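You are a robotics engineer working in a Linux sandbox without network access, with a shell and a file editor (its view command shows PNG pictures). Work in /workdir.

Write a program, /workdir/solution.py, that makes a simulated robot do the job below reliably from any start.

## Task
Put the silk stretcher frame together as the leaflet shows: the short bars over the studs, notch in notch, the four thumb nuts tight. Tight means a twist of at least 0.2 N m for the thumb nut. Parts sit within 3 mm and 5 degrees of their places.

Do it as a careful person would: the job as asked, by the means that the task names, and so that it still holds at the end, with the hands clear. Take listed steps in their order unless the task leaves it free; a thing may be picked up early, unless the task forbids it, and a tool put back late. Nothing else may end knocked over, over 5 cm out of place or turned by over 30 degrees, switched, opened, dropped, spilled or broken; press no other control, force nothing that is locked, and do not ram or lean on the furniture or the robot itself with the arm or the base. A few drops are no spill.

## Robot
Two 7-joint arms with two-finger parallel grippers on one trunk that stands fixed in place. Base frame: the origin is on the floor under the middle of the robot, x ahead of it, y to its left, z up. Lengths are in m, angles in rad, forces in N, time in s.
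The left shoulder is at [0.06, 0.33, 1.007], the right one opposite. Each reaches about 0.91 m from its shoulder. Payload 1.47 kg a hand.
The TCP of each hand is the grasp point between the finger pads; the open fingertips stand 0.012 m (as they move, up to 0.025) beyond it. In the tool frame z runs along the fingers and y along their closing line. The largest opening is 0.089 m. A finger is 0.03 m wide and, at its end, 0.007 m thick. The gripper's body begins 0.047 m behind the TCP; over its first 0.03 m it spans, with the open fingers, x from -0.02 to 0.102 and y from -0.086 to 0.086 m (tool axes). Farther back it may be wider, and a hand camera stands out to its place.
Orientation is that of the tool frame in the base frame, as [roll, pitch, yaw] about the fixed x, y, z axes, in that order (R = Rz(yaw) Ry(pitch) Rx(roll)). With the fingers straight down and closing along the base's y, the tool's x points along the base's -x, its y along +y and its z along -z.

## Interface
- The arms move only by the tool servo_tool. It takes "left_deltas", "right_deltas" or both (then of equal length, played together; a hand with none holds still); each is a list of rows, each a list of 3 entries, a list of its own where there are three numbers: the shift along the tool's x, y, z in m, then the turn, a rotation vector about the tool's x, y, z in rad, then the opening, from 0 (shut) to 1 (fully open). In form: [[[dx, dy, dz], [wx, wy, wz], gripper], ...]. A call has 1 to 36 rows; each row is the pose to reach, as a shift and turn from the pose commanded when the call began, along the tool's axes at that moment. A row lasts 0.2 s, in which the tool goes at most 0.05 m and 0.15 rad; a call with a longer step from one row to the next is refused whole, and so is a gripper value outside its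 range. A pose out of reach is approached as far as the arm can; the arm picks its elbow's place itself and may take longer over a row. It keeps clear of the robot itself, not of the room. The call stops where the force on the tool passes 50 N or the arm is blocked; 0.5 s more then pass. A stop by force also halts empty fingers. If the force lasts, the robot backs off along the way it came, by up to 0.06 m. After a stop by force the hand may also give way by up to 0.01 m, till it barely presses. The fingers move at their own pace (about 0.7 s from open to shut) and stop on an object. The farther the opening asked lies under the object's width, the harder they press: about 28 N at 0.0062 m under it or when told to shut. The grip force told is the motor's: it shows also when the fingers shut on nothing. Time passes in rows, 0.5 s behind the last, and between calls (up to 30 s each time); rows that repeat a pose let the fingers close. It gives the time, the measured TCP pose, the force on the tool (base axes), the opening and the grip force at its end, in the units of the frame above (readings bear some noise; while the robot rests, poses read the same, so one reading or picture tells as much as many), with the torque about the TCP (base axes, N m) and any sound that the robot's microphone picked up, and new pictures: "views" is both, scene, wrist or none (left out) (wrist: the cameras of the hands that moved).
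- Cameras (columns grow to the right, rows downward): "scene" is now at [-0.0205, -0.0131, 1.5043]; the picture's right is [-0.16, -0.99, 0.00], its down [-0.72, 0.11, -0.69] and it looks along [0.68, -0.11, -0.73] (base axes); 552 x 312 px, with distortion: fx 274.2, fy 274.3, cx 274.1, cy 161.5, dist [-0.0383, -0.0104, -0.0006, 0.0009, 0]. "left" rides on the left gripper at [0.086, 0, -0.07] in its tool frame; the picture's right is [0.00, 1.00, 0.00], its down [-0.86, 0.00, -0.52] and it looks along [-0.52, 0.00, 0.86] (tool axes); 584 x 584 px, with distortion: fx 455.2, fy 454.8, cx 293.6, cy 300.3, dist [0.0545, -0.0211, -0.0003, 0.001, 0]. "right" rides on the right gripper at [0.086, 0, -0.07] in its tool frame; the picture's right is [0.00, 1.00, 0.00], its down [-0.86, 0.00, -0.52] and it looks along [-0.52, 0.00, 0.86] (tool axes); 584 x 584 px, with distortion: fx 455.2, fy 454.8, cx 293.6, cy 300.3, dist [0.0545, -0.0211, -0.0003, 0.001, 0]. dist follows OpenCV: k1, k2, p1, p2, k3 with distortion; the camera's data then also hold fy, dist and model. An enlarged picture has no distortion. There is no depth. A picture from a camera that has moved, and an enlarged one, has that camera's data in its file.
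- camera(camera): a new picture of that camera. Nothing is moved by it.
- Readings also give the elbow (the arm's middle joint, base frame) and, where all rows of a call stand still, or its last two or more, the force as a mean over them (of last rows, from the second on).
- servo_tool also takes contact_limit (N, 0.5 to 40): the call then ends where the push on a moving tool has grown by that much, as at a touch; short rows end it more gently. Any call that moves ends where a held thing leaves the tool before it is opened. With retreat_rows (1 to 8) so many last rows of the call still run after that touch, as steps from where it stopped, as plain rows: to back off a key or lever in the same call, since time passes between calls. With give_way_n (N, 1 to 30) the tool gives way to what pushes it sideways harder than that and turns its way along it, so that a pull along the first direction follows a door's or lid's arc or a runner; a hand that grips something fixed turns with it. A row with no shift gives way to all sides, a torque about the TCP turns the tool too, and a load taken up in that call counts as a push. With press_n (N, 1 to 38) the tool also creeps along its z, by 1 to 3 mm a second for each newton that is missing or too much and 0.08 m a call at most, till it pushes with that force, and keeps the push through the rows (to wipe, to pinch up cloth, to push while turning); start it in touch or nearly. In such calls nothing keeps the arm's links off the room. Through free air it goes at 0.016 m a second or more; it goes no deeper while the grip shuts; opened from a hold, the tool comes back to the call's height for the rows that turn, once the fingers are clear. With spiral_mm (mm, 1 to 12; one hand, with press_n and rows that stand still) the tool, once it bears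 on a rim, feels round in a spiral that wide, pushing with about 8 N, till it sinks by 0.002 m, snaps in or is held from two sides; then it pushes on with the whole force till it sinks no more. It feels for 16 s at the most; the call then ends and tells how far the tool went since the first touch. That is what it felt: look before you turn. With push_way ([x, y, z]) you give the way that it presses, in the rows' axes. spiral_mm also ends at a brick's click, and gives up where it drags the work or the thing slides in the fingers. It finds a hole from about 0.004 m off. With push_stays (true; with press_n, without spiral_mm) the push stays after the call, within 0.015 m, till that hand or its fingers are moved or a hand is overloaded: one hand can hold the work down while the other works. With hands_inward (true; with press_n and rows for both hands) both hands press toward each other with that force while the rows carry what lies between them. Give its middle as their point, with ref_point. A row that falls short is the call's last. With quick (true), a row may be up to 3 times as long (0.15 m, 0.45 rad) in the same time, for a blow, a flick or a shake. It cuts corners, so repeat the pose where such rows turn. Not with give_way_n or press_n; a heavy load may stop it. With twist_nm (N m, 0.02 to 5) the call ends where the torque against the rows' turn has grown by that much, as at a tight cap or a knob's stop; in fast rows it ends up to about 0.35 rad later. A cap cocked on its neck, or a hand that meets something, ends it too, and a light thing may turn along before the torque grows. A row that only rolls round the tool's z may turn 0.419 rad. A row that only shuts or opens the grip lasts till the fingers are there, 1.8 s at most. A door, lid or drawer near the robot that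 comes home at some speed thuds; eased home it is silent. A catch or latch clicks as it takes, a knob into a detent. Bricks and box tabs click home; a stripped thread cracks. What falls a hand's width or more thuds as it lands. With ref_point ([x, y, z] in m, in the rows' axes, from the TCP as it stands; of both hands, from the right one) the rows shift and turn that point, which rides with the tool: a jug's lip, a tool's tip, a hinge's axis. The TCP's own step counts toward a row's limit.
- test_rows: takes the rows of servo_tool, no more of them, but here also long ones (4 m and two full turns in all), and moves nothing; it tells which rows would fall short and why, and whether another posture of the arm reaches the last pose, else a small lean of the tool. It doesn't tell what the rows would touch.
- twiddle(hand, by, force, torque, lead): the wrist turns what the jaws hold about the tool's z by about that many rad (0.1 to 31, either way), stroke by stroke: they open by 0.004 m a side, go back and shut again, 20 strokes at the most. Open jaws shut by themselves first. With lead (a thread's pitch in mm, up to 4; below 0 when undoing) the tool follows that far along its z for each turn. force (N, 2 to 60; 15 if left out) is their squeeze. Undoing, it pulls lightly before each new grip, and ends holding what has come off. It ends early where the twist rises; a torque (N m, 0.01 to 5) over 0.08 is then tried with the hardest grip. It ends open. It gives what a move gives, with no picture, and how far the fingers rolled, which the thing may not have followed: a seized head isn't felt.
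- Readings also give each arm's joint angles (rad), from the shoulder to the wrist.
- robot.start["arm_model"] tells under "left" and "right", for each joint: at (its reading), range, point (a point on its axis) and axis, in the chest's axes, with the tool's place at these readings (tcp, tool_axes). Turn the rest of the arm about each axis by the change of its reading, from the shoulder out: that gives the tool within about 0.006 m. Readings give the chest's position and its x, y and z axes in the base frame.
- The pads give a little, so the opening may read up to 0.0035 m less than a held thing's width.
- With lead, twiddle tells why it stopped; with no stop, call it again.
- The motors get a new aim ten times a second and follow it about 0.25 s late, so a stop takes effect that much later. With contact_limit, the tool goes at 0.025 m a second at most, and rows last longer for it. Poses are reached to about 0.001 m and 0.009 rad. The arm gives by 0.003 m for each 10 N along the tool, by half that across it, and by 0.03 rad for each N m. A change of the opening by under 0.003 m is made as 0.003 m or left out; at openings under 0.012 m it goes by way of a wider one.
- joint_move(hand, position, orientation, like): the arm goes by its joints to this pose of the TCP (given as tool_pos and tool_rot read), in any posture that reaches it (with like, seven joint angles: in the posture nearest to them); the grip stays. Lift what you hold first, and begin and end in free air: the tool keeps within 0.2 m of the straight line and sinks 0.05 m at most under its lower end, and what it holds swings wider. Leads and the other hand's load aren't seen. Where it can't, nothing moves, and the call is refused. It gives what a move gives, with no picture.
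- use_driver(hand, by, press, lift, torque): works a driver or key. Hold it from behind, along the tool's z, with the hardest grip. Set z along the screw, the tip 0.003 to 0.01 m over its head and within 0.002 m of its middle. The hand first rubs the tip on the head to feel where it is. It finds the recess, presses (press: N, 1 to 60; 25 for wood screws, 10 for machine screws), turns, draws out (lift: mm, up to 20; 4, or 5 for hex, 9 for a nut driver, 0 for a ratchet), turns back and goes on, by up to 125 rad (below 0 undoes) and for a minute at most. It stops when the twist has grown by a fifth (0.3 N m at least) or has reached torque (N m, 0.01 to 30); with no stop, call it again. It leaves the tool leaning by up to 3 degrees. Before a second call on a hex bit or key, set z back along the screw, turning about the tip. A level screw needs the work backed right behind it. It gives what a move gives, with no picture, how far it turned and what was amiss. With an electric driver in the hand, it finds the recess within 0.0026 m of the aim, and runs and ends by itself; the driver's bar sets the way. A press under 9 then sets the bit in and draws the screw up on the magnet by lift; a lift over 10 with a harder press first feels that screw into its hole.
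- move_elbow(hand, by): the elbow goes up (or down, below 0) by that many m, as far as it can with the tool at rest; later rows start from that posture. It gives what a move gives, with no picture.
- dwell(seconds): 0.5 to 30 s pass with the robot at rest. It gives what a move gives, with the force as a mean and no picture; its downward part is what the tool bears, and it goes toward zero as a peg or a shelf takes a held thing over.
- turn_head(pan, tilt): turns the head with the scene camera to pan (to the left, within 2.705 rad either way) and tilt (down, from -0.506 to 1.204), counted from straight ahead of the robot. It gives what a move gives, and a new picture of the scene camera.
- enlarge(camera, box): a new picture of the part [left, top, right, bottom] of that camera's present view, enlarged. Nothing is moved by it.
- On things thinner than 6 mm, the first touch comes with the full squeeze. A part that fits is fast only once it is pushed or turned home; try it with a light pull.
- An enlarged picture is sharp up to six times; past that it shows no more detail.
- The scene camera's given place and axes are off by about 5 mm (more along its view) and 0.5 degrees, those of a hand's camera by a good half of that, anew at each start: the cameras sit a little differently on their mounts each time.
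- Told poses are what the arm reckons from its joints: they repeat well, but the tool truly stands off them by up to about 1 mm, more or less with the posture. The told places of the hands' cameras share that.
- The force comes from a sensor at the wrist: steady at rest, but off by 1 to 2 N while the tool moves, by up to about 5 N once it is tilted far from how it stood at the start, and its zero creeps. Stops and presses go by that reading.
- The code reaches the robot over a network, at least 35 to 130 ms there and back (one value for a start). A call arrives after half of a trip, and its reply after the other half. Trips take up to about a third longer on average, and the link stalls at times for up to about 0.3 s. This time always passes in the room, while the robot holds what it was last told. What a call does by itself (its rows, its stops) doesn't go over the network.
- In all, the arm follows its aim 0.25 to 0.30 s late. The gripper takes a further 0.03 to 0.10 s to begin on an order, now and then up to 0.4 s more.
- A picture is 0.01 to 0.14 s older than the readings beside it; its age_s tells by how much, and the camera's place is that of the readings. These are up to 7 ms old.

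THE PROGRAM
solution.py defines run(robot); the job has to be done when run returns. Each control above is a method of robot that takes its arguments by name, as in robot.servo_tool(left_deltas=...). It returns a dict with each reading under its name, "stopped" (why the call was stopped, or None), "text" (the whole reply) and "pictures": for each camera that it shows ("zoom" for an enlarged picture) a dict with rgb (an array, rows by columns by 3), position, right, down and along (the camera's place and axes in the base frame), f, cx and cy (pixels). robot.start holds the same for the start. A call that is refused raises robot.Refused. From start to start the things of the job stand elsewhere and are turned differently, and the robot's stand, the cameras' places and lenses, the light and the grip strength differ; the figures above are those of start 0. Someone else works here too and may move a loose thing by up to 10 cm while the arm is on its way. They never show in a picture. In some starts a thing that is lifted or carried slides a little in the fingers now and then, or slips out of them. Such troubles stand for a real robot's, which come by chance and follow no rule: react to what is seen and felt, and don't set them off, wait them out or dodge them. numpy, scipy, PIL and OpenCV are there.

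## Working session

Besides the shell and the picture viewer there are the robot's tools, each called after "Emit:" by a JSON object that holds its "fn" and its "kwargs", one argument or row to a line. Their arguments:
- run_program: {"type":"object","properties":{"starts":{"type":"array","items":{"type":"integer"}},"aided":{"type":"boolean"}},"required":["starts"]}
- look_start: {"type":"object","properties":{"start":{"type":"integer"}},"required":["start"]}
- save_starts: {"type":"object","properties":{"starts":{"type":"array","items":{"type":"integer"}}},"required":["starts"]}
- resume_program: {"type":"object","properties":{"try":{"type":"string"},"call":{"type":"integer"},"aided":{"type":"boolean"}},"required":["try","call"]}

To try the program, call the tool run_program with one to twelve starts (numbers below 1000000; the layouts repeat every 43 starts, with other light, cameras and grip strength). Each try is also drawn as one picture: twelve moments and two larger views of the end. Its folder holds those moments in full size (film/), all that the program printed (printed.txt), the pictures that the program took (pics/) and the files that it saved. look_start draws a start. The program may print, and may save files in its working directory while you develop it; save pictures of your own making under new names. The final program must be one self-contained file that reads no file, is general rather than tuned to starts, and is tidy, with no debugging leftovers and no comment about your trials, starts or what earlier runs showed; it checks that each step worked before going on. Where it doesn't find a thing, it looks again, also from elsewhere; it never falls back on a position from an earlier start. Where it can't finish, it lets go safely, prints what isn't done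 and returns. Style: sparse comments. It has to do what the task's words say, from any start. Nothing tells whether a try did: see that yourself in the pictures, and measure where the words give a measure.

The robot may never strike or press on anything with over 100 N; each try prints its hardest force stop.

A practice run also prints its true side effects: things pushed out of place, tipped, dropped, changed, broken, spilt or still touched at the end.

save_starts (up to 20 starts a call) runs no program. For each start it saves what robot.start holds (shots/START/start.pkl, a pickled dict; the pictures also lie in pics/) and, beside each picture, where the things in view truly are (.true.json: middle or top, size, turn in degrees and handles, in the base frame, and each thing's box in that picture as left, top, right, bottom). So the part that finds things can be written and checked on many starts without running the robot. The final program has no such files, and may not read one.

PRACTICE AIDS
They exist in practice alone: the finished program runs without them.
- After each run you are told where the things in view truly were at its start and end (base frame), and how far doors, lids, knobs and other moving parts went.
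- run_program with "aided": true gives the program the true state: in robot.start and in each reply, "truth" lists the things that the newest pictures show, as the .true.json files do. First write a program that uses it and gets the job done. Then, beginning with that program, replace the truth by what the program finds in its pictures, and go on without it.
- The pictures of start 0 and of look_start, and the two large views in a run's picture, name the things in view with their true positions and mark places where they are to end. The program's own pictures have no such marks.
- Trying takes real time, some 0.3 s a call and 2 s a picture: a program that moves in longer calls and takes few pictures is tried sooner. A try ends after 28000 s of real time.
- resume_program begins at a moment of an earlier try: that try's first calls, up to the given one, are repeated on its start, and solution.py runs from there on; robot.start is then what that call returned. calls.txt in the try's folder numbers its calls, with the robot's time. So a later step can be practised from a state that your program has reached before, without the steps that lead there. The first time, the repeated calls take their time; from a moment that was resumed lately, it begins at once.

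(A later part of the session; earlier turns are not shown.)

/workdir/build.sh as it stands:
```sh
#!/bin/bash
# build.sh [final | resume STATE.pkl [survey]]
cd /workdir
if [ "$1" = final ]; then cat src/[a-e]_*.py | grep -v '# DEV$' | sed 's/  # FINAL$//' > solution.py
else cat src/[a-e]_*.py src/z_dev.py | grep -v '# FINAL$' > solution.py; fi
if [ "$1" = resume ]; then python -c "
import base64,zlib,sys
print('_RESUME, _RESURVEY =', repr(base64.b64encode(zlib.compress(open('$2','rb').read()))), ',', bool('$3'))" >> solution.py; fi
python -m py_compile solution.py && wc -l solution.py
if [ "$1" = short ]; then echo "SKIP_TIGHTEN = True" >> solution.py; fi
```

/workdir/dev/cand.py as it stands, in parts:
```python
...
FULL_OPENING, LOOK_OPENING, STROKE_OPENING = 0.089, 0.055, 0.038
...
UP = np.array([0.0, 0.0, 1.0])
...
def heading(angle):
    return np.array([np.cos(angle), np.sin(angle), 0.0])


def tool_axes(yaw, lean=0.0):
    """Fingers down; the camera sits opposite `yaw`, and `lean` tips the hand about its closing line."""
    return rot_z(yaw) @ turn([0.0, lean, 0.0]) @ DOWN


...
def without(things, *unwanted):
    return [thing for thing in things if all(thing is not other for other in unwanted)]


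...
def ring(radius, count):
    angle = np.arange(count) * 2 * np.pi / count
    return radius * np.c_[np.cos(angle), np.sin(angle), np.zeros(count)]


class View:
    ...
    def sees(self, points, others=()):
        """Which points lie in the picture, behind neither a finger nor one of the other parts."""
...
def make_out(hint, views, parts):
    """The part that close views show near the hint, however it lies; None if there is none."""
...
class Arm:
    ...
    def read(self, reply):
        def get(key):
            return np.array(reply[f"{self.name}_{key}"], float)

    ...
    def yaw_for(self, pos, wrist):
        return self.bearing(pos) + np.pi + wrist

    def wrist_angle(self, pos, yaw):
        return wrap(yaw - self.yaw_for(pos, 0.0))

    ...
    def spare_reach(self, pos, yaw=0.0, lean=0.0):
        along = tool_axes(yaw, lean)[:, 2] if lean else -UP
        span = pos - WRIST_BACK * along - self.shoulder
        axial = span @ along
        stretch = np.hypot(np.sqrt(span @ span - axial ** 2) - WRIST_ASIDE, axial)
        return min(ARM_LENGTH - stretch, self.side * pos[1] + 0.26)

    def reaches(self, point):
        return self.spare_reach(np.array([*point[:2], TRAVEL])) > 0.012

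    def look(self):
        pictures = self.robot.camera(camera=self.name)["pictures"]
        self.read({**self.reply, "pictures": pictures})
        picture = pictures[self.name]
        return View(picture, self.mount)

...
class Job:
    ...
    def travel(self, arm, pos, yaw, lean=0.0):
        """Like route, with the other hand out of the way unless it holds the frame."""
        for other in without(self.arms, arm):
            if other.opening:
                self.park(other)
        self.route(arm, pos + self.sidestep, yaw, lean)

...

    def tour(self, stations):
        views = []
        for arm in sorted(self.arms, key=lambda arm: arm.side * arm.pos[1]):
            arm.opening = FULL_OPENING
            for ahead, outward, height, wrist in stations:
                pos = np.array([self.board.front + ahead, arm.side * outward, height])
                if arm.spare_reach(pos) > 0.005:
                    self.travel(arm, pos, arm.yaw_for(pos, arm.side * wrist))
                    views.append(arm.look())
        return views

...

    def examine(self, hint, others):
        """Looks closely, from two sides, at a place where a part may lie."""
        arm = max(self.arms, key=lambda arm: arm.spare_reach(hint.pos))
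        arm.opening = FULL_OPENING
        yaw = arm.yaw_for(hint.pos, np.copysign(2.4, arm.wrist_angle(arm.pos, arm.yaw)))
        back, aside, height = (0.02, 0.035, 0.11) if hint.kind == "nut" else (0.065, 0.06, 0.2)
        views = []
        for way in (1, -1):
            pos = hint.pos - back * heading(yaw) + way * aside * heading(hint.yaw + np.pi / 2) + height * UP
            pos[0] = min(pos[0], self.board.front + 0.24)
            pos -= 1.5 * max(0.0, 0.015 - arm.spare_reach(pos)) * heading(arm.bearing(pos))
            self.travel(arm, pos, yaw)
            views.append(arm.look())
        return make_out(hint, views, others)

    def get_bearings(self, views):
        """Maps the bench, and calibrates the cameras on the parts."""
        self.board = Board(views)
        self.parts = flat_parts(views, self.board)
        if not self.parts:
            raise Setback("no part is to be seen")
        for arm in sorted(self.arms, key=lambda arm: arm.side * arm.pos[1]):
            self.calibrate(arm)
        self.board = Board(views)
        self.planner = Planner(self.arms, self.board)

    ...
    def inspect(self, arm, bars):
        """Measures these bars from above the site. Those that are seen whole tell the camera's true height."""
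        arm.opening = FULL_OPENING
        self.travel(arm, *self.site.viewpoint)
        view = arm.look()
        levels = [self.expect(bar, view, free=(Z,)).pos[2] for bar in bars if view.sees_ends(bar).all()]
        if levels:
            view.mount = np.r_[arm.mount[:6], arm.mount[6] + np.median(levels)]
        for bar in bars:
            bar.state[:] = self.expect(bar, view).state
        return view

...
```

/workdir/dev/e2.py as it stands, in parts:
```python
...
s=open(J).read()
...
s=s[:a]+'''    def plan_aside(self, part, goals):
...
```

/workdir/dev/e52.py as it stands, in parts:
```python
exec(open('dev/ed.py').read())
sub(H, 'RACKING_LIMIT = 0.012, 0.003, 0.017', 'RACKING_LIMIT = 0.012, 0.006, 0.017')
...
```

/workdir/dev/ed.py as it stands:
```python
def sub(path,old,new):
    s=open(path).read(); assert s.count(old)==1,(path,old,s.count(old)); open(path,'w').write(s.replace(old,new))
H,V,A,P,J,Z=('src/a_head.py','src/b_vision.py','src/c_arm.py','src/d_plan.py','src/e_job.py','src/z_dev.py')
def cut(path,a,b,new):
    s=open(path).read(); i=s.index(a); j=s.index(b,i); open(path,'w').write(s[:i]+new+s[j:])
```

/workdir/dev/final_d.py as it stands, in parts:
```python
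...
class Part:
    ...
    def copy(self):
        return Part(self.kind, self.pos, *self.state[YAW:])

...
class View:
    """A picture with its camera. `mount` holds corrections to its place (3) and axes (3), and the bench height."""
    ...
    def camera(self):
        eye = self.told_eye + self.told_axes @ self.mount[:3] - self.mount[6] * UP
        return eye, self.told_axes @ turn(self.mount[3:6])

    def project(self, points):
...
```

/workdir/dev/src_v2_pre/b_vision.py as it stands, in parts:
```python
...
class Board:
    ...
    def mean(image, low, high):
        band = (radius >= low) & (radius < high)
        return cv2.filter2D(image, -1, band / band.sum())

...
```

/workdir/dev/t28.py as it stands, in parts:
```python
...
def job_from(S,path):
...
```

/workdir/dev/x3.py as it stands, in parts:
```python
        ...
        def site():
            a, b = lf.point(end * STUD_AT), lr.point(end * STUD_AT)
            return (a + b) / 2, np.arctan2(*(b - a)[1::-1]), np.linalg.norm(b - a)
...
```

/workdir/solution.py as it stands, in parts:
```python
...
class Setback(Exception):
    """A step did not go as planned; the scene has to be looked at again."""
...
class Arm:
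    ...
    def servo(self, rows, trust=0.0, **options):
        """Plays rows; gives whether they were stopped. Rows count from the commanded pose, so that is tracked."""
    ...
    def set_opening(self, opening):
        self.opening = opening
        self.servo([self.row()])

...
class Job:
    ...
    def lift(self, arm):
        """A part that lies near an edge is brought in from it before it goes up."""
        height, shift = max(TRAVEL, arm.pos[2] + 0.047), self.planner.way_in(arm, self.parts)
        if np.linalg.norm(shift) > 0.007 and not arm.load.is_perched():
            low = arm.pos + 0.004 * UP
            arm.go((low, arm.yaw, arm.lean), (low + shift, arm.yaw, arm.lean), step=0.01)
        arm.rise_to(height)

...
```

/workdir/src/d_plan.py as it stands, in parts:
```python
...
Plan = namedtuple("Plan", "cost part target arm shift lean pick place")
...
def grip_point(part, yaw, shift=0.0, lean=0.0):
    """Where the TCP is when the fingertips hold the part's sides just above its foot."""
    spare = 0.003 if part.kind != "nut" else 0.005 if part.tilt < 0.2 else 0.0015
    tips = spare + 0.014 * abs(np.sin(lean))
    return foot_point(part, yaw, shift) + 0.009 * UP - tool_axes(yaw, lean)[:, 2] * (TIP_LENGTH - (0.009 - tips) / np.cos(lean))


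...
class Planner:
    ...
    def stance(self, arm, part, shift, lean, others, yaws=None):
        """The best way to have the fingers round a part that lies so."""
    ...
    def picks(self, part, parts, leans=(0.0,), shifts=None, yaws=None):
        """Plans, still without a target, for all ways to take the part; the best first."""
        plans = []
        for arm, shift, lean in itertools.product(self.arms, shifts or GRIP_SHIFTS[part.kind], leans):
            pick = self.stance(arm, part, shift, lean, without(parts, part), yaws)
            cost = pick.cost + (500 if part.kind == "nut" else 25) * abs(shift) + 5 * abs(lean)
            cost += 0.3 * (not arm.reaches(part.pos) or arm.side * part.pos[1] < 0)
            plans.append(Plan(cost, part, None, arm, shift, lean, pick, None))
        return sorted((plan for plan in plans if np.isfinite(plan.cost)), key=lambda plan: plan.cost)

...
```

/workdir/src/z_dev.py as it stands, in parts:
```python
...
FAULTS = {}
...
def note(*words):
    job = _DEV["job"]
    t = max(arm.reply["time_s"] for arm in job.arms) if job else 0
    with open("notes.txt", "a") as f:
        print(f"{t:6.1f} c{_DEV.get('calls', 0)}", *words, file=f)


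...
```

View /workdir/dev/m056.png

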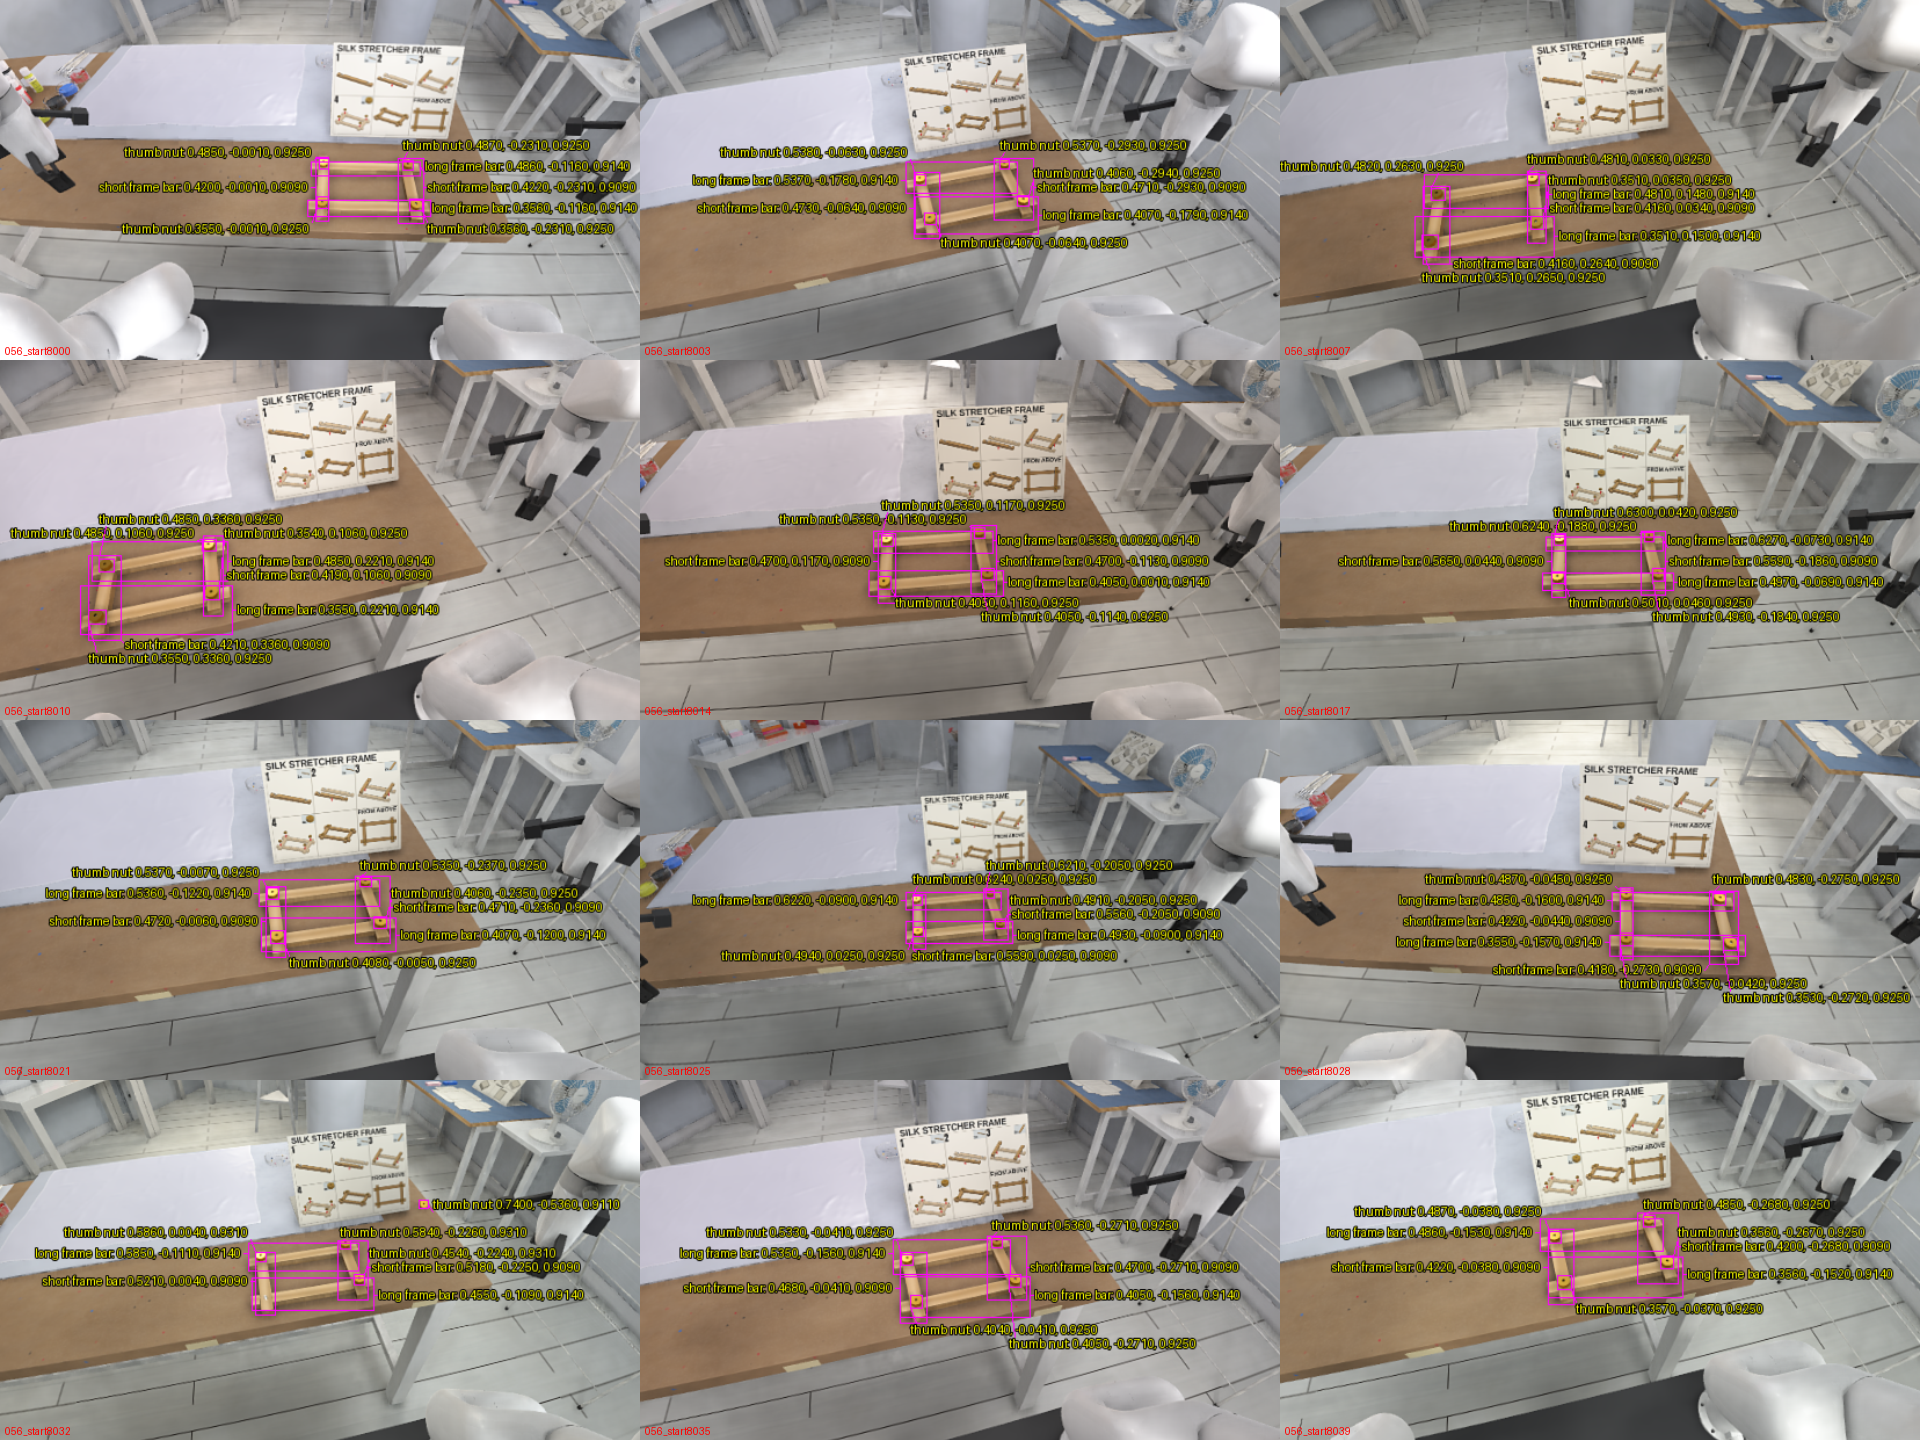

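```bash
cd /workdir && python - <<'E'
import sys, pickle, numpy as np, cv2
sys.path.insert(0,'dev')
import final_d as S
def load(run, n):
    d=pickle.load(open(f'runs/{run}/v{n:03d}.pkl','rb')); d['rgb']=cv2.imread(f'runs/{run}/v{n:03d}.png')[...,::-1]
    v=S.View(d,d['mount'].copy()); parts=[S.Part(k,s[:3],*s[3:]) for k,s in d['parts']]
    return d,v,parts
tiles=[]
for n in (47,52,53,54,59,60,61,66,67,68,81,82,83,88,89,90):
    d,v,parts=load('058_start8032',n)
    px=v.project(np.array([[0.770,-0.527,0.008]]))[0]
    im=cv2.copyMakeBorder(np.ascontiguousarray(d['rgb'][...,::-1]),200,200,200,200,cv2.BORDER_CONSTANT)
    x,y=(px+200).astype(int)
    t=cv2.resize(im[y-100:y+100,x-100:x+100],(400,400),interpolation=cv2.INTER_CUBIC)
    cv2.putText(t,f"{n} {np.round(v.camera()[0]*1e3).astype(int)}",(5,20),0,0.6,(0,0,255),2)
    tiles.append(t)
cv2.imwrite('dev/far.png',np.vstack([np.hstack(tiles[i:i+4]) for i in range(0,16,4)]))
E
sed -n 150,250p runs/058_start8032/notes.txt | grep -v " pic " | cut -c1-220
```

```text
 321.0 c181 SLID [ 0.16  0.02 -3.05  0.    0.    0.  ]
 321.0 c181 expect long [-2.3   1.09  0.   -5.11  0.    0.  ] 1.00/1.00/1.00/-/1.00/-
 327.4 c185 press 0.16 [0.7, -0.1, 0.0]
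 327.4 c185 feel nut [0. 0.] [-0.05 -0.17  0.16] [0.7, -0.1, 0.0]
 332.4 c189 expect nut [-0.83  1.23  0.    0.    0.    0.  ] 1.00/1.00
 332.4 c189 mark
 332.4 c189 take right nut [ 765.98 -526.86    0.  ] -> [ 633. -480.    0.] cost 7.9 shift 0 lean 0.65 space 0.289
 338.8 c191 expect nut [-1.37 -1.55  0.    0.    0.    0.  ] 1.00/1.00
 344.3 c194 closed right nut w 0.0 20.8 [ 0.09 -0.79  2.5 ] [-0.25  0.83 -0.38  1.1   0.98  1.22 -1.63]
 344.3 c194 SETBACK the fingers did not close on the thumb nut
 348.0 c196 mark
 377.8 c210 made out nut [  772.08  -534.84    10.15  4712.39 -1372.69    74.26] 1.3732404584464315 0.8996212121212122
 377.8 c210 survey 4 8 s[518, -225, 0, 3174, 0, 0] s[521, 3, 0, 3167, 0, 0] l[455, -112, 0, 4711, 0, 0] l[585, -108, 0, 4707, 0, 0] n[583, -223, 24, 4833, 0, 0] n[586, 5, 24, 4088, 0, 0] n[453, -228, 24, 4898, 0, 0] n[77
 377.8 c210 mark
 377.8 c210 mark
 377.8 c210 take right nut [ 772.1  -535.03   13.2 ] -> [ 588.  -445.    13.2] cost 43.9 shift 0 lean 0.65 space 0.292
 388.1 c212 expect nut [ 0.92 -2.34  0.    0.    0.    0.  ] 0.36/-
 388.1 c212 SETBACK a thumb nut is not where it should be
 390.9 c214 mark
 420.7 c228 made out nut [ 768.83 -529.63    0.23 3665.19 -516.31  107.36] 0.526362716328211 0.6209375
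 420.7 c228 survey 4 8 s[518, -225, 0, 3174, 0, 0] s[520, 5, 0, 3174, 0, 0] l[455, -112, 0, 4708, 0, 0] l[584, -108, 0, 4707, 0, 0] n[583, -223, 24, 4833, 0, 0] n[586, 5, 24, 4088, 0, 0] n[453, -227, 24, 4898, 0, 0] n[76
 420.7 c228 mark
 420.7 c228 mark
 420.7 c228 take right nut [ 768.83 -529.63    4.02] -> [ 588.   -440.02    4.02] cost 39.7 shift 0 lean 0.65 space 0.294
 431.1 c230 expect nut [-0.61  0.26  0.    0.    0.    0.  ] 0.67/0.15
 431.1 c230 SETBACK a thumb nut is not where it should be
 434.0 c232 mark
 463.8 c246 made out nut [  761.95  -515.35    10.37  2094.4  -1155.3    194.34] 1.163587102683321 0.7809343434343434
 463.8 c246 survey 4 8 s[518, -225, 0, 3174, 0, 0] s[520, 5, 0, 3172, 0, 0] l[455, -113, 0, 4708, 0, 0] l[585, -108, 0, 4707, 0, 0] n[583, -223, 24, 4833, 0, 0] n[586, 5, 24, 4088, 0, 0] n[453, -227, 24, 4898, 0, 0] n[76
 463.8 c246 mark
 463.8 c246 mark
 463.8 c246 take right nut [ 761.95 -515.35   10.14] -> [ 588.   -442.27    6.16] cost 44.5 shift 0 lean 0.65 space 0.287
 475.5 c248 expect nut [ 3.47 -3.47  0.    0.    0.    0.  ] 0.43/0.00
 475.5 c248 SETBACK a thumb nut is not where it should be
 479.1 c250 mark
 512.5 c264 made out None None None 0.55
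 512.5 c264 survey 4 7 s[518, -225, 0, 3174, 0, 0] s[520, 5, 0, 3174, 0, 0] l[454, -112, 0, 4708, 0, 0] l[584, -108, 0, 4707, 0, 0] n[583, -223, 24, 4833, 0, 0] n[586, 5, 24, 4088, 0, 0] n[453, -227, 24, 4898, 0, 0]
 568.5 c286 made out nut [ 772.03 -524.6     0.36    0.     -0.37   29.48] 0.0294860574939609 0.9196428571428572
 568.5 c286 survey 10 8 s[518, -225, 0, 3174, 0, 0] s[520, 5, 0, 3174, 0, 0] l[454, -112, 0, 4708, 0, 0] l[584, -108, 0, 4707, 0, 0] n[583, -223, 24, 4833, 0, 0] n[586, 5, 24, 4088, 0, 0] n[453, -227, 24, 4898, 0, 0] n[7
 568.5 c286 mark
 568.5 c286 mark
 568.5 c286 take right nut [ 772.03 -524.89    0.  ] -> [ 633. -480.    0.] cost 9.2 shift 0 lean 0.65 space 0.293
 580.9 c289 expect nut [-0.04 -1.19  0.    0.    0.    0.  ] 1.00/1.00
 582.2 c291 LOW right [0.304, -0.4068, 1.159] [-0.215, 0.873, -0.461, 1.058, 1.042, 1.251, -1.632] [0.759, -0.5406, 0.9329]
 586.1 c292 closed right nut w 0.0 22.4 [-0.27 -0.82  0.27] [-0.21  0.87 -0.46  1.06  1.04  1.25 -1.63]
 586.1 c292 SETBACK the fingers did not close on the thumb nut
 589.4 c294 mark
 611.3 c302 elbow left 0.173 1.240 -> 1.275 [ 0.37 -0.81 -0.64  2.15 -0.44  1.68 -0.98] [-0.19 -0.61 -0.33  2.17 -0.18  1.56 -1.29] [0.3  0.52 0.2 ] [ 0.2 -0.2 -0.2] False
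 625.7 c310 made out nut [ 780.16 -522.53   -0.1  3665.19 -439.49   42.86] 0.4414409580312073 0.7497162022703818
 625.7 c310 survey 4 8 s[518, -225, 0, 3174, 0, 0] s[520, 5, 0, 3174, 0, 0] l[455, -113, 0, 4709, 0, 0] l[584, -108, 0, 4707, 0, 0] n[583, -223, 24, 4833, 0, 0] n[586, 5, 24, 4088, 0, 0] n[453, -228, 24, 4898, 0, 0] n[78
 625.7 c310 mark
 625.7 c310 mark
 625.7 c310 take right nut [ 780.16 -522.53    3.42] -> [ 588.   -439.27    3.42] cost 44.7 shift 0 lean 0.65 space 0.297
 636.5 c312 expect nut [-2.28 -0.05  0.    0.    0.    0.  ] 0.66/0.85
 641.5 c315 closed right nut w 25.3 28.0 [ 0.27 -0.69  1.09] [-0.14  0.81 -0.45  1.2   1.04  1.07 -1.52]
 641.5 c315 inward nut [ 781.35 -520.08   12.46] [-14.14 -14.14   0.  ] 0.010 -> 0.029
```

View /workdir/dev/far.png

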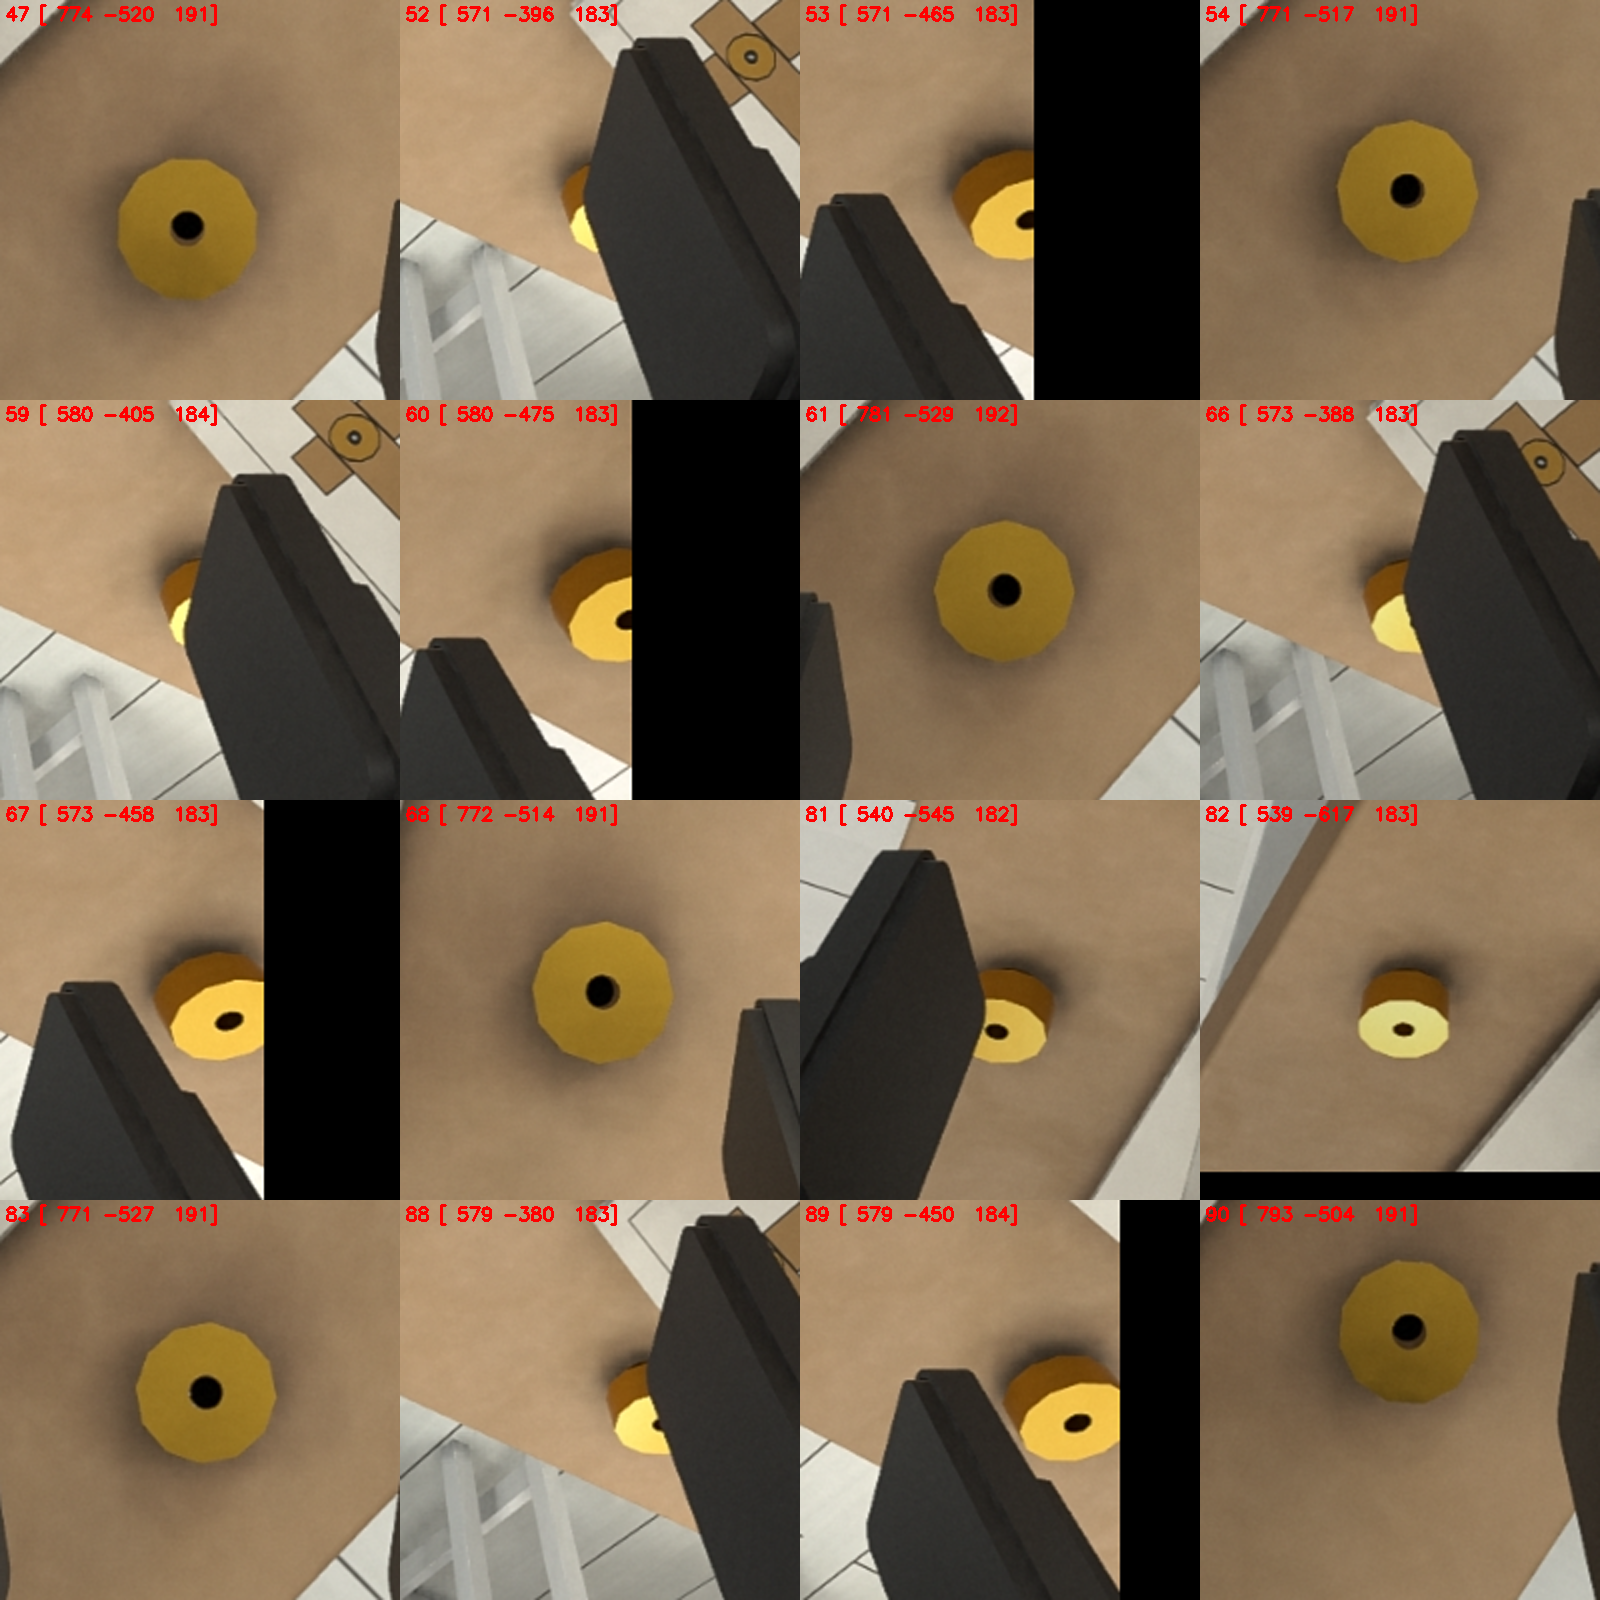

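```bash
cd /workdir && python - <<'E'
exec(open('dev/ed.py').read())
sub(P,'''    spare = 0.003 if part.kind != "nut" else 0.005 if part.tilt < 0.2 else 0.0015
''','''    spare = 0.003 if part.kind != "nut" or lean > 0 else 0.005 if part.tilt < 0.2 else 0.0015
''')
sub(P,'''            pick = self.stance(arm, part, shift, lean, without(parts, part), yaws)
            cost = pick.cost + (500 if part.kind == "nut" else 25) * abs(shift) + 5 * abs(lean)
            cost += 0.3 * (not arm.reaches(part.pos) or arm.side * part.pos[1] < 0)
            plans.append(Plan(cost, part, None, arm, shift, lean, pick, None))
''','''            cost = (500 if part.kind == "nut" else 25) * abs(shift) + 5 * abs(lean)
            cost += 0.3 * (not arm.reaches(part.pos) or arm.side * part.pos[1] < 0)
            if part.kind == "nut" and lean > 0:
                # Only the low corners of leaning fingers get down to a nut.
                shift -= 0.015 * np.sin(lean)
            pick = self.stance(arm, part, shift, lean, without(parts, part), yaws)
            plans.append(Plan(cost + pick.cost, part, None, arm, shift, lean, pick, None))
''')
cut(J,'    def examine(self, hint, others):','    def get_bearings','''    def examine(self, hint, others):
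        """Looks closely, from two sides, at a place where a part may lie. From a far one the hand stands back."""
        arm = max(self.arms, key=lambda arm: arm.spare_reach(hint.pos))
        arm.opening = FULL_OPENING
        wrist = np.copysign(2.4, arm.wrist_angle(arm.pos, arm.yaw))
        least, aside, height = (0.02, 0.035, 0.11) if hint.kind == "nut" else (0.065, 0.06, 0.2)
        yaws = [arm.yaw_for(hint.pos, way * wrist) for way in (1, -1)]
        for back, yaw in itertools.product(np.arange(least, 0.3, 0.02), yaws):
            places = [hint.pos - back * heading(yaw) + way * aside * heading(hint.yaw + np.pi / 2) + height * UP for way in (1, -1)]
            if all(pos[0] < self.board.front + 0.24 and arm.spare_reach(pos) > 0.012 for pos in places):
                return make_out(hint, [self.look_from(arm, pos, yaw) for pos in places], others)
        return None

''')
sub(J,'''    def tour(self, stations):
''','''    def look_from(self, arm, pos, yaw, lean=0.0):
        self.travel(arm, pos, yaw, lean)
        return arm.look()

    def tour(self, stations):
''')
sub(J,'''                    self.travel(arm, pos, arm.yaw_for(pos, arm.side * wrist))
                    views.append(arm.look())
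''','''                    views.append(self.look_from(arm, pos, arm.yaw_for(pos, arm.side * wrist)))
''')
sub(J,'''        views = []
        for wrist, lean in ((2.2, 0.0), (0.8, 0.0), (0.0, 0.5), (-0.8, 0.0), (-2.2, 0.0)):
            self.travel(arm, spot, arm.yaw_for(spot, way * wrist), lean)
            views.append(arm.look())
''','''        views = [self.look_from(arm, spot, arm.yaw_for(spot, way * wrist), lean)
                 for wrist, lean in ((2.2, 0.0), (0.8, 0.0), (0.0, 0.5), (-0.8, 0.0), (-2.2, 0.0))]
''')
sub(J,'''        self.travel(arm, *self.site.viewpoint)
        view = arm.look()
''','''        view = self.look_from(arm, *self.site.viewpoint)
''')
E
cat src/z_dev.py; cat dev/t28.py
```

```text
import pickle, time as _time
np.set_printoptions(precision=2, suppress=True, linewidth=250)
_DEV = {"job": None, "n": 0, "setbacks": 0, "t0": _time.time()}
MAX_SETBACKS = 14
FAULTS = {}
SKIP_TIGHTEN = FORCE_PULL = False
_RESUME, _RESURVEY = None, False


def note(*words):
    job = _DEV["job"]
    t = max(arm.reply["time_s"] for arm in job.arms) if job else 0
    with open("notes.txt", "a") as f:
        print(f"{t:6.1f} c{_DEV.get('calls', 0)}", *words, file=f)


def shares(edges):
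    return "/".join("-" if s is None else f"{s:.2f}" for s in map(edges.support, range(2 if edges.part.kind == "nut" else 6)))


def keep(picture, arm):
    _DEV["n"] += 1
    name = f"v{_DEV['n']:03d}"
    job = _DEV["job"]
    cv2.imwrite(name + ".png", np.asarray(picture["rgb"])[..., ::-1])
    pickle.dump(dict({k: v for k, v in picture.items() if k != "rgb"}, mount=arm.mount.copy(), arm=arm.name, pos=arm.pos, yaw=arm.yaw,
                     parts=[(p.kind, p.state.copy()) for p in job.parts]), open(name + ".pkl", "wb"))
    return name


class _Counting:
    def __init__(self, robot):
        self._robot = robot

    def __getattr__(self, name):
        thing = getattr(self._robot, name)
        if name in ("start", "Refused"):
            return thing

        def call(**kw):
            _DEV["calls"] = _DEV.get("calls", 0) + 1
            reply = thing(**kw)
            for side in ("left", "right"):
                z = reply.get(side + "_elbow", [0, 0, 9])[2]
                if z < _DEV.get("elbow", 9) - 0.005:
                    _DEV["elbow"] = z
                    if z < 1.16:
                        note("LOW", side, reply[side + "_elbow"], reply[side + "_joint angles"], reply[side + "_tool_pos"])
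            truth = reply.get("truth") or ()
            for item in truth.get("things", ()) if isinstance(truth, dict) else truth:
                if "centre" in item:
                    _DEV.setdefault("truth", {})[item["name"][0], tuple(np.round(item["centre"], 3))] = item
            for line in reply.get("text", "").splitlines():
                if "sound" in line or "heard" in line or "thud" in line or "crack" in line:
                    note("SOUND", line)
            if reply.get("stopped") and "by as much as was asked" not in reply["stopped"] and "torque grew" not in reply["stopped"]:
                note("STOPPED", reply["stopped"])
            return reply
        return call


def dev_start(job, robot):
    _DEV["job"] = job
    for arm in job.arms:
        arm.robot = _Counting(robot)
    if _RESUME:
        import base64, zlib
        d = pickle.loads(zlib.decompress(base64.b64decode(_RESUME)))
        _DEV["calls"] = d["calls"]
        _DEV["resumed"] = not _RESURVEY
        for arm, state in zip(job.arms, d["arms"]):
            arm.__dict__.update(state)
        job.board = Board.__new__(Board)
        job.board.__dict__.update(d["board"])
        job.parts = [Part(k, s[:3], *s[3:]) for k, s in d["parts"]]
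        job.tight = [job.parts[i] for i in d["tight"]]
        for arm in job.arms:
            arm.read(robot.start)
        job.site = d["site"] and Site(*d["site"])
        job.planner = Planner(job.arms, job.board) if d["site"] else None


def dev_truth(job):
    truth = _DEV.pop("truth", {})
    if truth:
        note("truth", *[f"{t['name'][0]}{np.round((np.array(t['centre']) - [0, 0, 0.9]) * 1e3).astype(int).tolist()}y{t['yaw']:.0f}t{t['tilt']}"
                        for t in sorted(truth.values(), key=lambda t: t["name"]) if "bar" in t["name"] or "nut" in t["name"]])


_carry = Job.carry


def _faulty_carry(self, arm, target, yaw, aside=0.0):
    """Test only: lets the part fall over another one."""
    rng = _DEV.setdefault("rng", np.random.default_rng(int(abs(arm.pos[0]) * 1e6)))
    kind = arm.load.kind
    if FAULTS.get(kind, 0) > 0 and not is_askew(arm.load) and rng.random() < 0.6:
        others = [p for p in without(self.parts, arm.load) if arm.spare_reach(p.pos + TRAVEL * UP) > 0.04 and (kind != "nut" or p.kind != "nut")]
        if others:
            FAULTS[kind] -= 1
            other = others[rng.integers(len(others))]
            point = other.point(rng.uniform(-1, 1) * HALF_LENGTH[other.kind] * 0.9, rng.uniform(-0.022, 0.022))
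            point[0] = np.clip(point[0], self.board.front + 0.06, self.board.front + 0.2)
            if arm.spare_reach(point + TRAVEL * UP) < 0.01:
                point = other.pos
            if self.board.margin(point[None]) < 0.06:
                FAULTS[kind] += 1
                return _carry(self, arm, target, yaw, aside)
            yaw = arm.yaw_for(point, rng.uniform(-1.6, 1.6))
            if kind != "nut" and other.kind != "nut" and rng.random() < 0.6:
                yaw += wrap(other.yaw + rng.uniform(-0.15, 0.15) - yaw, np.pi)
            self.travel(arm, [*point[:2], TRAVEL], yaw)
            note("FAULT", kind, arm.load.state * 1e3)
            arm.load, arm.opening = None, 0.06
            arm.servo([arm.row()] * 3)
            arm.set_opening(0.0)
            raise Setback(f"injected drop of a {kind} {FAULTS[kind]}")
    return _carry(self, arm, target, yaw, aside)


Job.carry = _faulty_carry


_square = Job.square_frame


def _faulty_square(self, arm, allowance):
    """Test only: leaves the frame racked the first time."""
    if FAULTS.get("rack"):
        FAULTS["rack"] -= 1
        angle, square = self.measure_racking(arm)
        self.hold_frame(arm)
        arm.go((arm.pos, arm.yaw + wrap(square + 0.05 * np.sign(angle) - arm.yaw, np.pi), 0.0))
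        self.let_go(arm)
        self.measure_racking(arm)
    else:
        _square(self, arm, allowance)


Job.square_frame = _faulty_square


def dev_resumed():
    return _DEV.pop("resumed", False)


def dev_mark(job):
    _DEV.pop("truth", None)
    d = dict(calls=_DEV.get("calls", 0), board={k: np.float32(v) if np.ndim(v) else v for k, v in job.board.__dict__.items()},
             arms=[{k: v for k, v in arm.__dict__.items() if k not in ("robot", "reply", "load")} for arm in job.arms],
             parts=[(p.kind, p.state.copy()) for p in job.parts], tight=[i for i, p in enumerate(job.parts) if p in job.tight],
             site=job.site and tuple(job.site.centre[:2]))
    pickle.dump(d, open(f"state_{d['calls']}.pkl", "wb"))
    note("mark")


def dev_setback(job, setback):
    note("SETBACK", setback)
    if not isinstance(setback, Setback):
        import traceback
        note("SETBACK trace", traceback.format_exc())
    _DEV["setbacks"] += 1
    if _DEV["setbacks"] > MAX_SETBACKS:
        raise SystemExit("too many setbacks")


_run = run


def run(robot):
    """Test only: a resumed try may begin without the hands' pictures."""
    pictures = dict(robot.start.get("pictures") or {})
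    for side in ("left", "right"):
        if side not in pictures and not _RESUME_STATE():
            pictures[side] = robot.camera(camera=side)["pictures"][side]
    robot.start["pictures"] = pictures
    _run(robot)


def _RESUME_STATE():
    return bool(_RESUME)
import sys, pickle, numpy as np, importlib, time
sys.path.insert(0,'dev')
from multiprocessing import Pool
def job_from(S,path):
    d=pickle.load(open(path,'rb'))
    job=S.Job.__new__(S.Job); job.arms=[]
    for st in d['arms']:
        a=S.Arm.__new__(S.Arm); a.__dict__.update(st); a.load=None; job.arms.append(a)
    job.board=S.Board.__new__(S.Board); job.board.__dict__.update(d['board'])
    job.parts=[S.Part(k,s[:3],*s[3:]) for k,s in d['parts']]; job.tight=[]
    job.site=S.Site(*d['site']); job.planner=S.Planner(job.arms,job.board)
    return job
def row(a):
    name,xy,tilt=a
    S=importlib.import_module(name); job=job_from(S,'/workdir/runs/054_start4076/state_202.pkl')
    nut=max(job.of('nut'),key=lambda n:n.pos[0]); job.parts=S.without(job.parts,*[n for n in job.loose('nut') if n is not nut])
    out=[]
    for yaw in np.arange(12)*np.pi/6:
        nut.put(nut.middle,yaw,-tilt).rest_at(xy)
        p=job.plan_aside(nut,job.site.targets('nut'))
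        out.append('  -    ' if p.cost>=50 else f'{p.cost:2.0f}/{p.lean:+.1f}')
    return f'{name:8s}{xy} {tilt:.1f} '+' '.join(out)
if __name__=='__main__':
    with Pool(4) as p:
        for l in p.map(row,[(n,xy,t) for xy in ((0.74,-0.536),(0.78,-0.53),(0.66,-0.45)) for t in (0.8,np.pi/2) for n in ('cand',)]): print(l)
```

```bash
cd /workdir && cat src/[a-e]_*.py | grep -v '# DEV$' | sed 's/  # FINAL$//' > dev/cand.py && cat > dev/t29.py <<'E'
import sys, pickle, numpy as np, cv2, copy
sys.path.insert(0,'dev')
import cand as S, final_d as O
from t28 import job_from
d=pickle.load(open('runs/058_start8032/v052.pkl','rb')); d['rgb']=cv2.imread('runs/058_start8032/v052.png')[...,::-1]
for M in (O,S):
    base=M.View(d,d['mount'].copy())
    rel=M.tool_axes(d['yaw']).T@base.told_axes
    job=job_from(M,'runs/058_start8032/state_189.pkl')
    state={}
    def travel(arm,pos,yaw,lean=0.0):
        state['pose']=(np.array(pos),yaw); state['wr']=max(state.get('wr',0),abs(arm.wrist_angle(pos,yaw)))
    def look():
        pos,yaw=state['pose']; v=copy.copy(base); ax=M.tool_axes(yaw)
        v.told_eye=pos+ax@M.CAMERA_AT+base.mount[6]*M.UP; v.told_axes=ax@rel; return v
    job.travel=travel
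    for arm in job.arms: arm.look=look
    M.make_out=lambda hint,views,others:[v.sees(hint.pos+M.ring(0.014,12)+0.012*M.UP).mean() for v in views]
    for front in (0.25,0.42):
        job.board.front=front
        print(M.__name__,front)
        for dx in (0.02,0.1,0.2,0.26,0.3,0.35,0.4):
            row=[]
            for y in np.arange(-0.56,0.6,0.08):
                r=job.examine(M.Part('nut',[front+dx,y,0]),[])
                row.append(' -- ' if r is None else f'{min(int(r[0]*10),9)}{min(int(r[1]*10),9)}  ')
            print(f'  {dx:.2f}',' '.join(row))
    print(state['wr'])
E
python dev/t29.py; python dev/t28.py
```

```text
final_d 0.25
  0.02 99   99   99   99   99   99   99   99   99   99   99   99   99   99   99  
  0.10 99   99   99   99   99   99   99   99   99   99   99   99   99   99   99  
  0.20 99   99   99   99   99   99   99   99   99   99   99   99   99   99   99  
  0.26 99   99   99   99   99   99   99   99   99   99   99   99   99   99   99  
  0.30 99   99   99   99   99   99   99   99   99   99   99   99   99   99   99  
  0.35 99   99   69   69   79   99   96   99   99   99   79   69   79   99   97  
  0.40 79   39   09   29   55   50   10   99   99   49   09   09   55   50   30  
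final_d 0.42
  0.02 99   99   99   99   99   99   99   99   99   99   99   99   99   99   99  
  0.10 99   99   99   99   99   99   99   99   99   99   99   99   99   99   99  
  0.20 99   99   99   99   99   99   99   99   99   99   99   99   99   99   99  
  0.26 99   99   99   99   99   99   99   99   99   99   99   99   99   99   99  
  0.30 99   99   99   99   99   99   99   99   99   99   99   99   99   99   99  
  0.35 99   79   69   69   79   99   99   99   99   99   69   69   69   79   99  
  0.40 59   09   09   09   56   62   40   69   59   19   09   09   57   74   50  
2.5545729010672353
cand 0.25
  0.02 99   99   99   99   99   99   99   99   99   99   99   99   99   99   99  
  0.10 99   99   99   99   99   99   99   99   99   99   99   99   99   99   99  
  0.20 99   99   99   99   99   99   99   99   99   99   99   99   99   99   99  
  0.26 99   99   99   99   99   99   99   99   99   99   99   99   99   99   99  
  0.30 99   99   99   99   99   99   99   99   99   99   99   99   99   99   99  
  0.35 99   99   99   99   99   99   99   99   99   99   99   99   99   99   99  
  0.40 99   96   95   58   99   99   99   99   99   99   95   92   99   99   99  
cand 0.42
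  0.02 99   99   99   99   99   99   99   99   99   99   99   99   99   99   99  
  0.10 99   99   99   99   99   99   99   99   99   99   99   99   99   99   99  
  0.20 99   99   99   99   99   99   99   99   99   99   99   99   99   99   99  
  0.26 99   99   99   99   99   99   99   99   99   99   99   99   99   99   99  
  0.30 99   99   99   99   99   99   99   99   99   99   99   99   99   99   99  
  0.35 99   99   99   99   99   99   99   94   99   99   99   99   99   99   99  
  0.40 90   95   92   91   99   99   01    --  40   95   95   92   58   99   05  
2.5102211988411622
cand    (0.74, -0.536) 0.8 35/+0.5 35/+0.7 35/+0.7 39/+0.5 39/+0.5 39/+0.5 35/+0.5 35/+0.7 35/+0.7 39/+0.5 39/+0.5 39/+0.5
cand    (0.74, -0.536) 1.6 35/+0.5  5/-0.3 35/+0.7 39/+0.5 39/+0.5 38/+0.5 35/+0.5 35/+0.7 35/+0.7 31/-0.3 29/-0.3 39/+0.5
cand    (0.78, -0.53) 0.8 45/+0.7 44/+0.7 47/+0.7 47/+0.7 47/+0.7 47/+0.7 45/+0.7 44/+0.7 47/+0.7 47/+0.7 47/+0.7 47/+0.7
cand    (0.78, -0.53) 1.6 45/+0.7 12/-0.3 47/+0.7 47/+0.7 47/+0.7 47/+0.7 45/+0.7 44/+0.7 47/+0.7 47/+0.7 47/+0.7 47/+0.7
cand    (0.66, -0.45) 0.8 32/+0.5  3/+0.0  3/+0.0  3/+0.0  3/+0.0  9/+0.0 18/+0.0 16/+0.0 13/+0.0  3/+0.0  3/+0.0 33/+0.5
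cand    (0.66, -0.45) 1.6 33/+0.5  5/-0.3  4/-0.3  4/-0.3 10/-0.3 32/+0.5 32/+0.5 31/+0.0 31/+0.0  5/-0.3  5/-0.3 33/+0.5
```

```bash
cd /workdir && python - <<'E'
exec(open('dev/ed.py').read())
sub(Z,'''    kind = arm.load.kind
    if FAULTS.get(kind, 0) > 0''','''    kind = arm.load.kind
    if FAULTS.get("far") and kind == "nut" and arm.lean > 0.1:
        FAULTS["far"] -= 1
        self.lift(arm)
        note("FAULT far", arm.load.state * 1e3)
        arm.load, arm.opening = None, 0.06
        arm.servo([arm.row()] * 3)
        arm.set_opening(0.0)
        raise Setback("injected drop of a far nut")
    if FAULTS.get(kind, 0) > 0''')
sub(Z,'''            arm.read(robot.start)
''','''            arm.read(robot.start)
            arm.aim = arm.told, arm.axes
''')
E
./build.sh && echo 'FAULTS = {"far": 1}; SKIP_TIGHTEN = True' >> solution.py
```

```text
2118 solution.py
```

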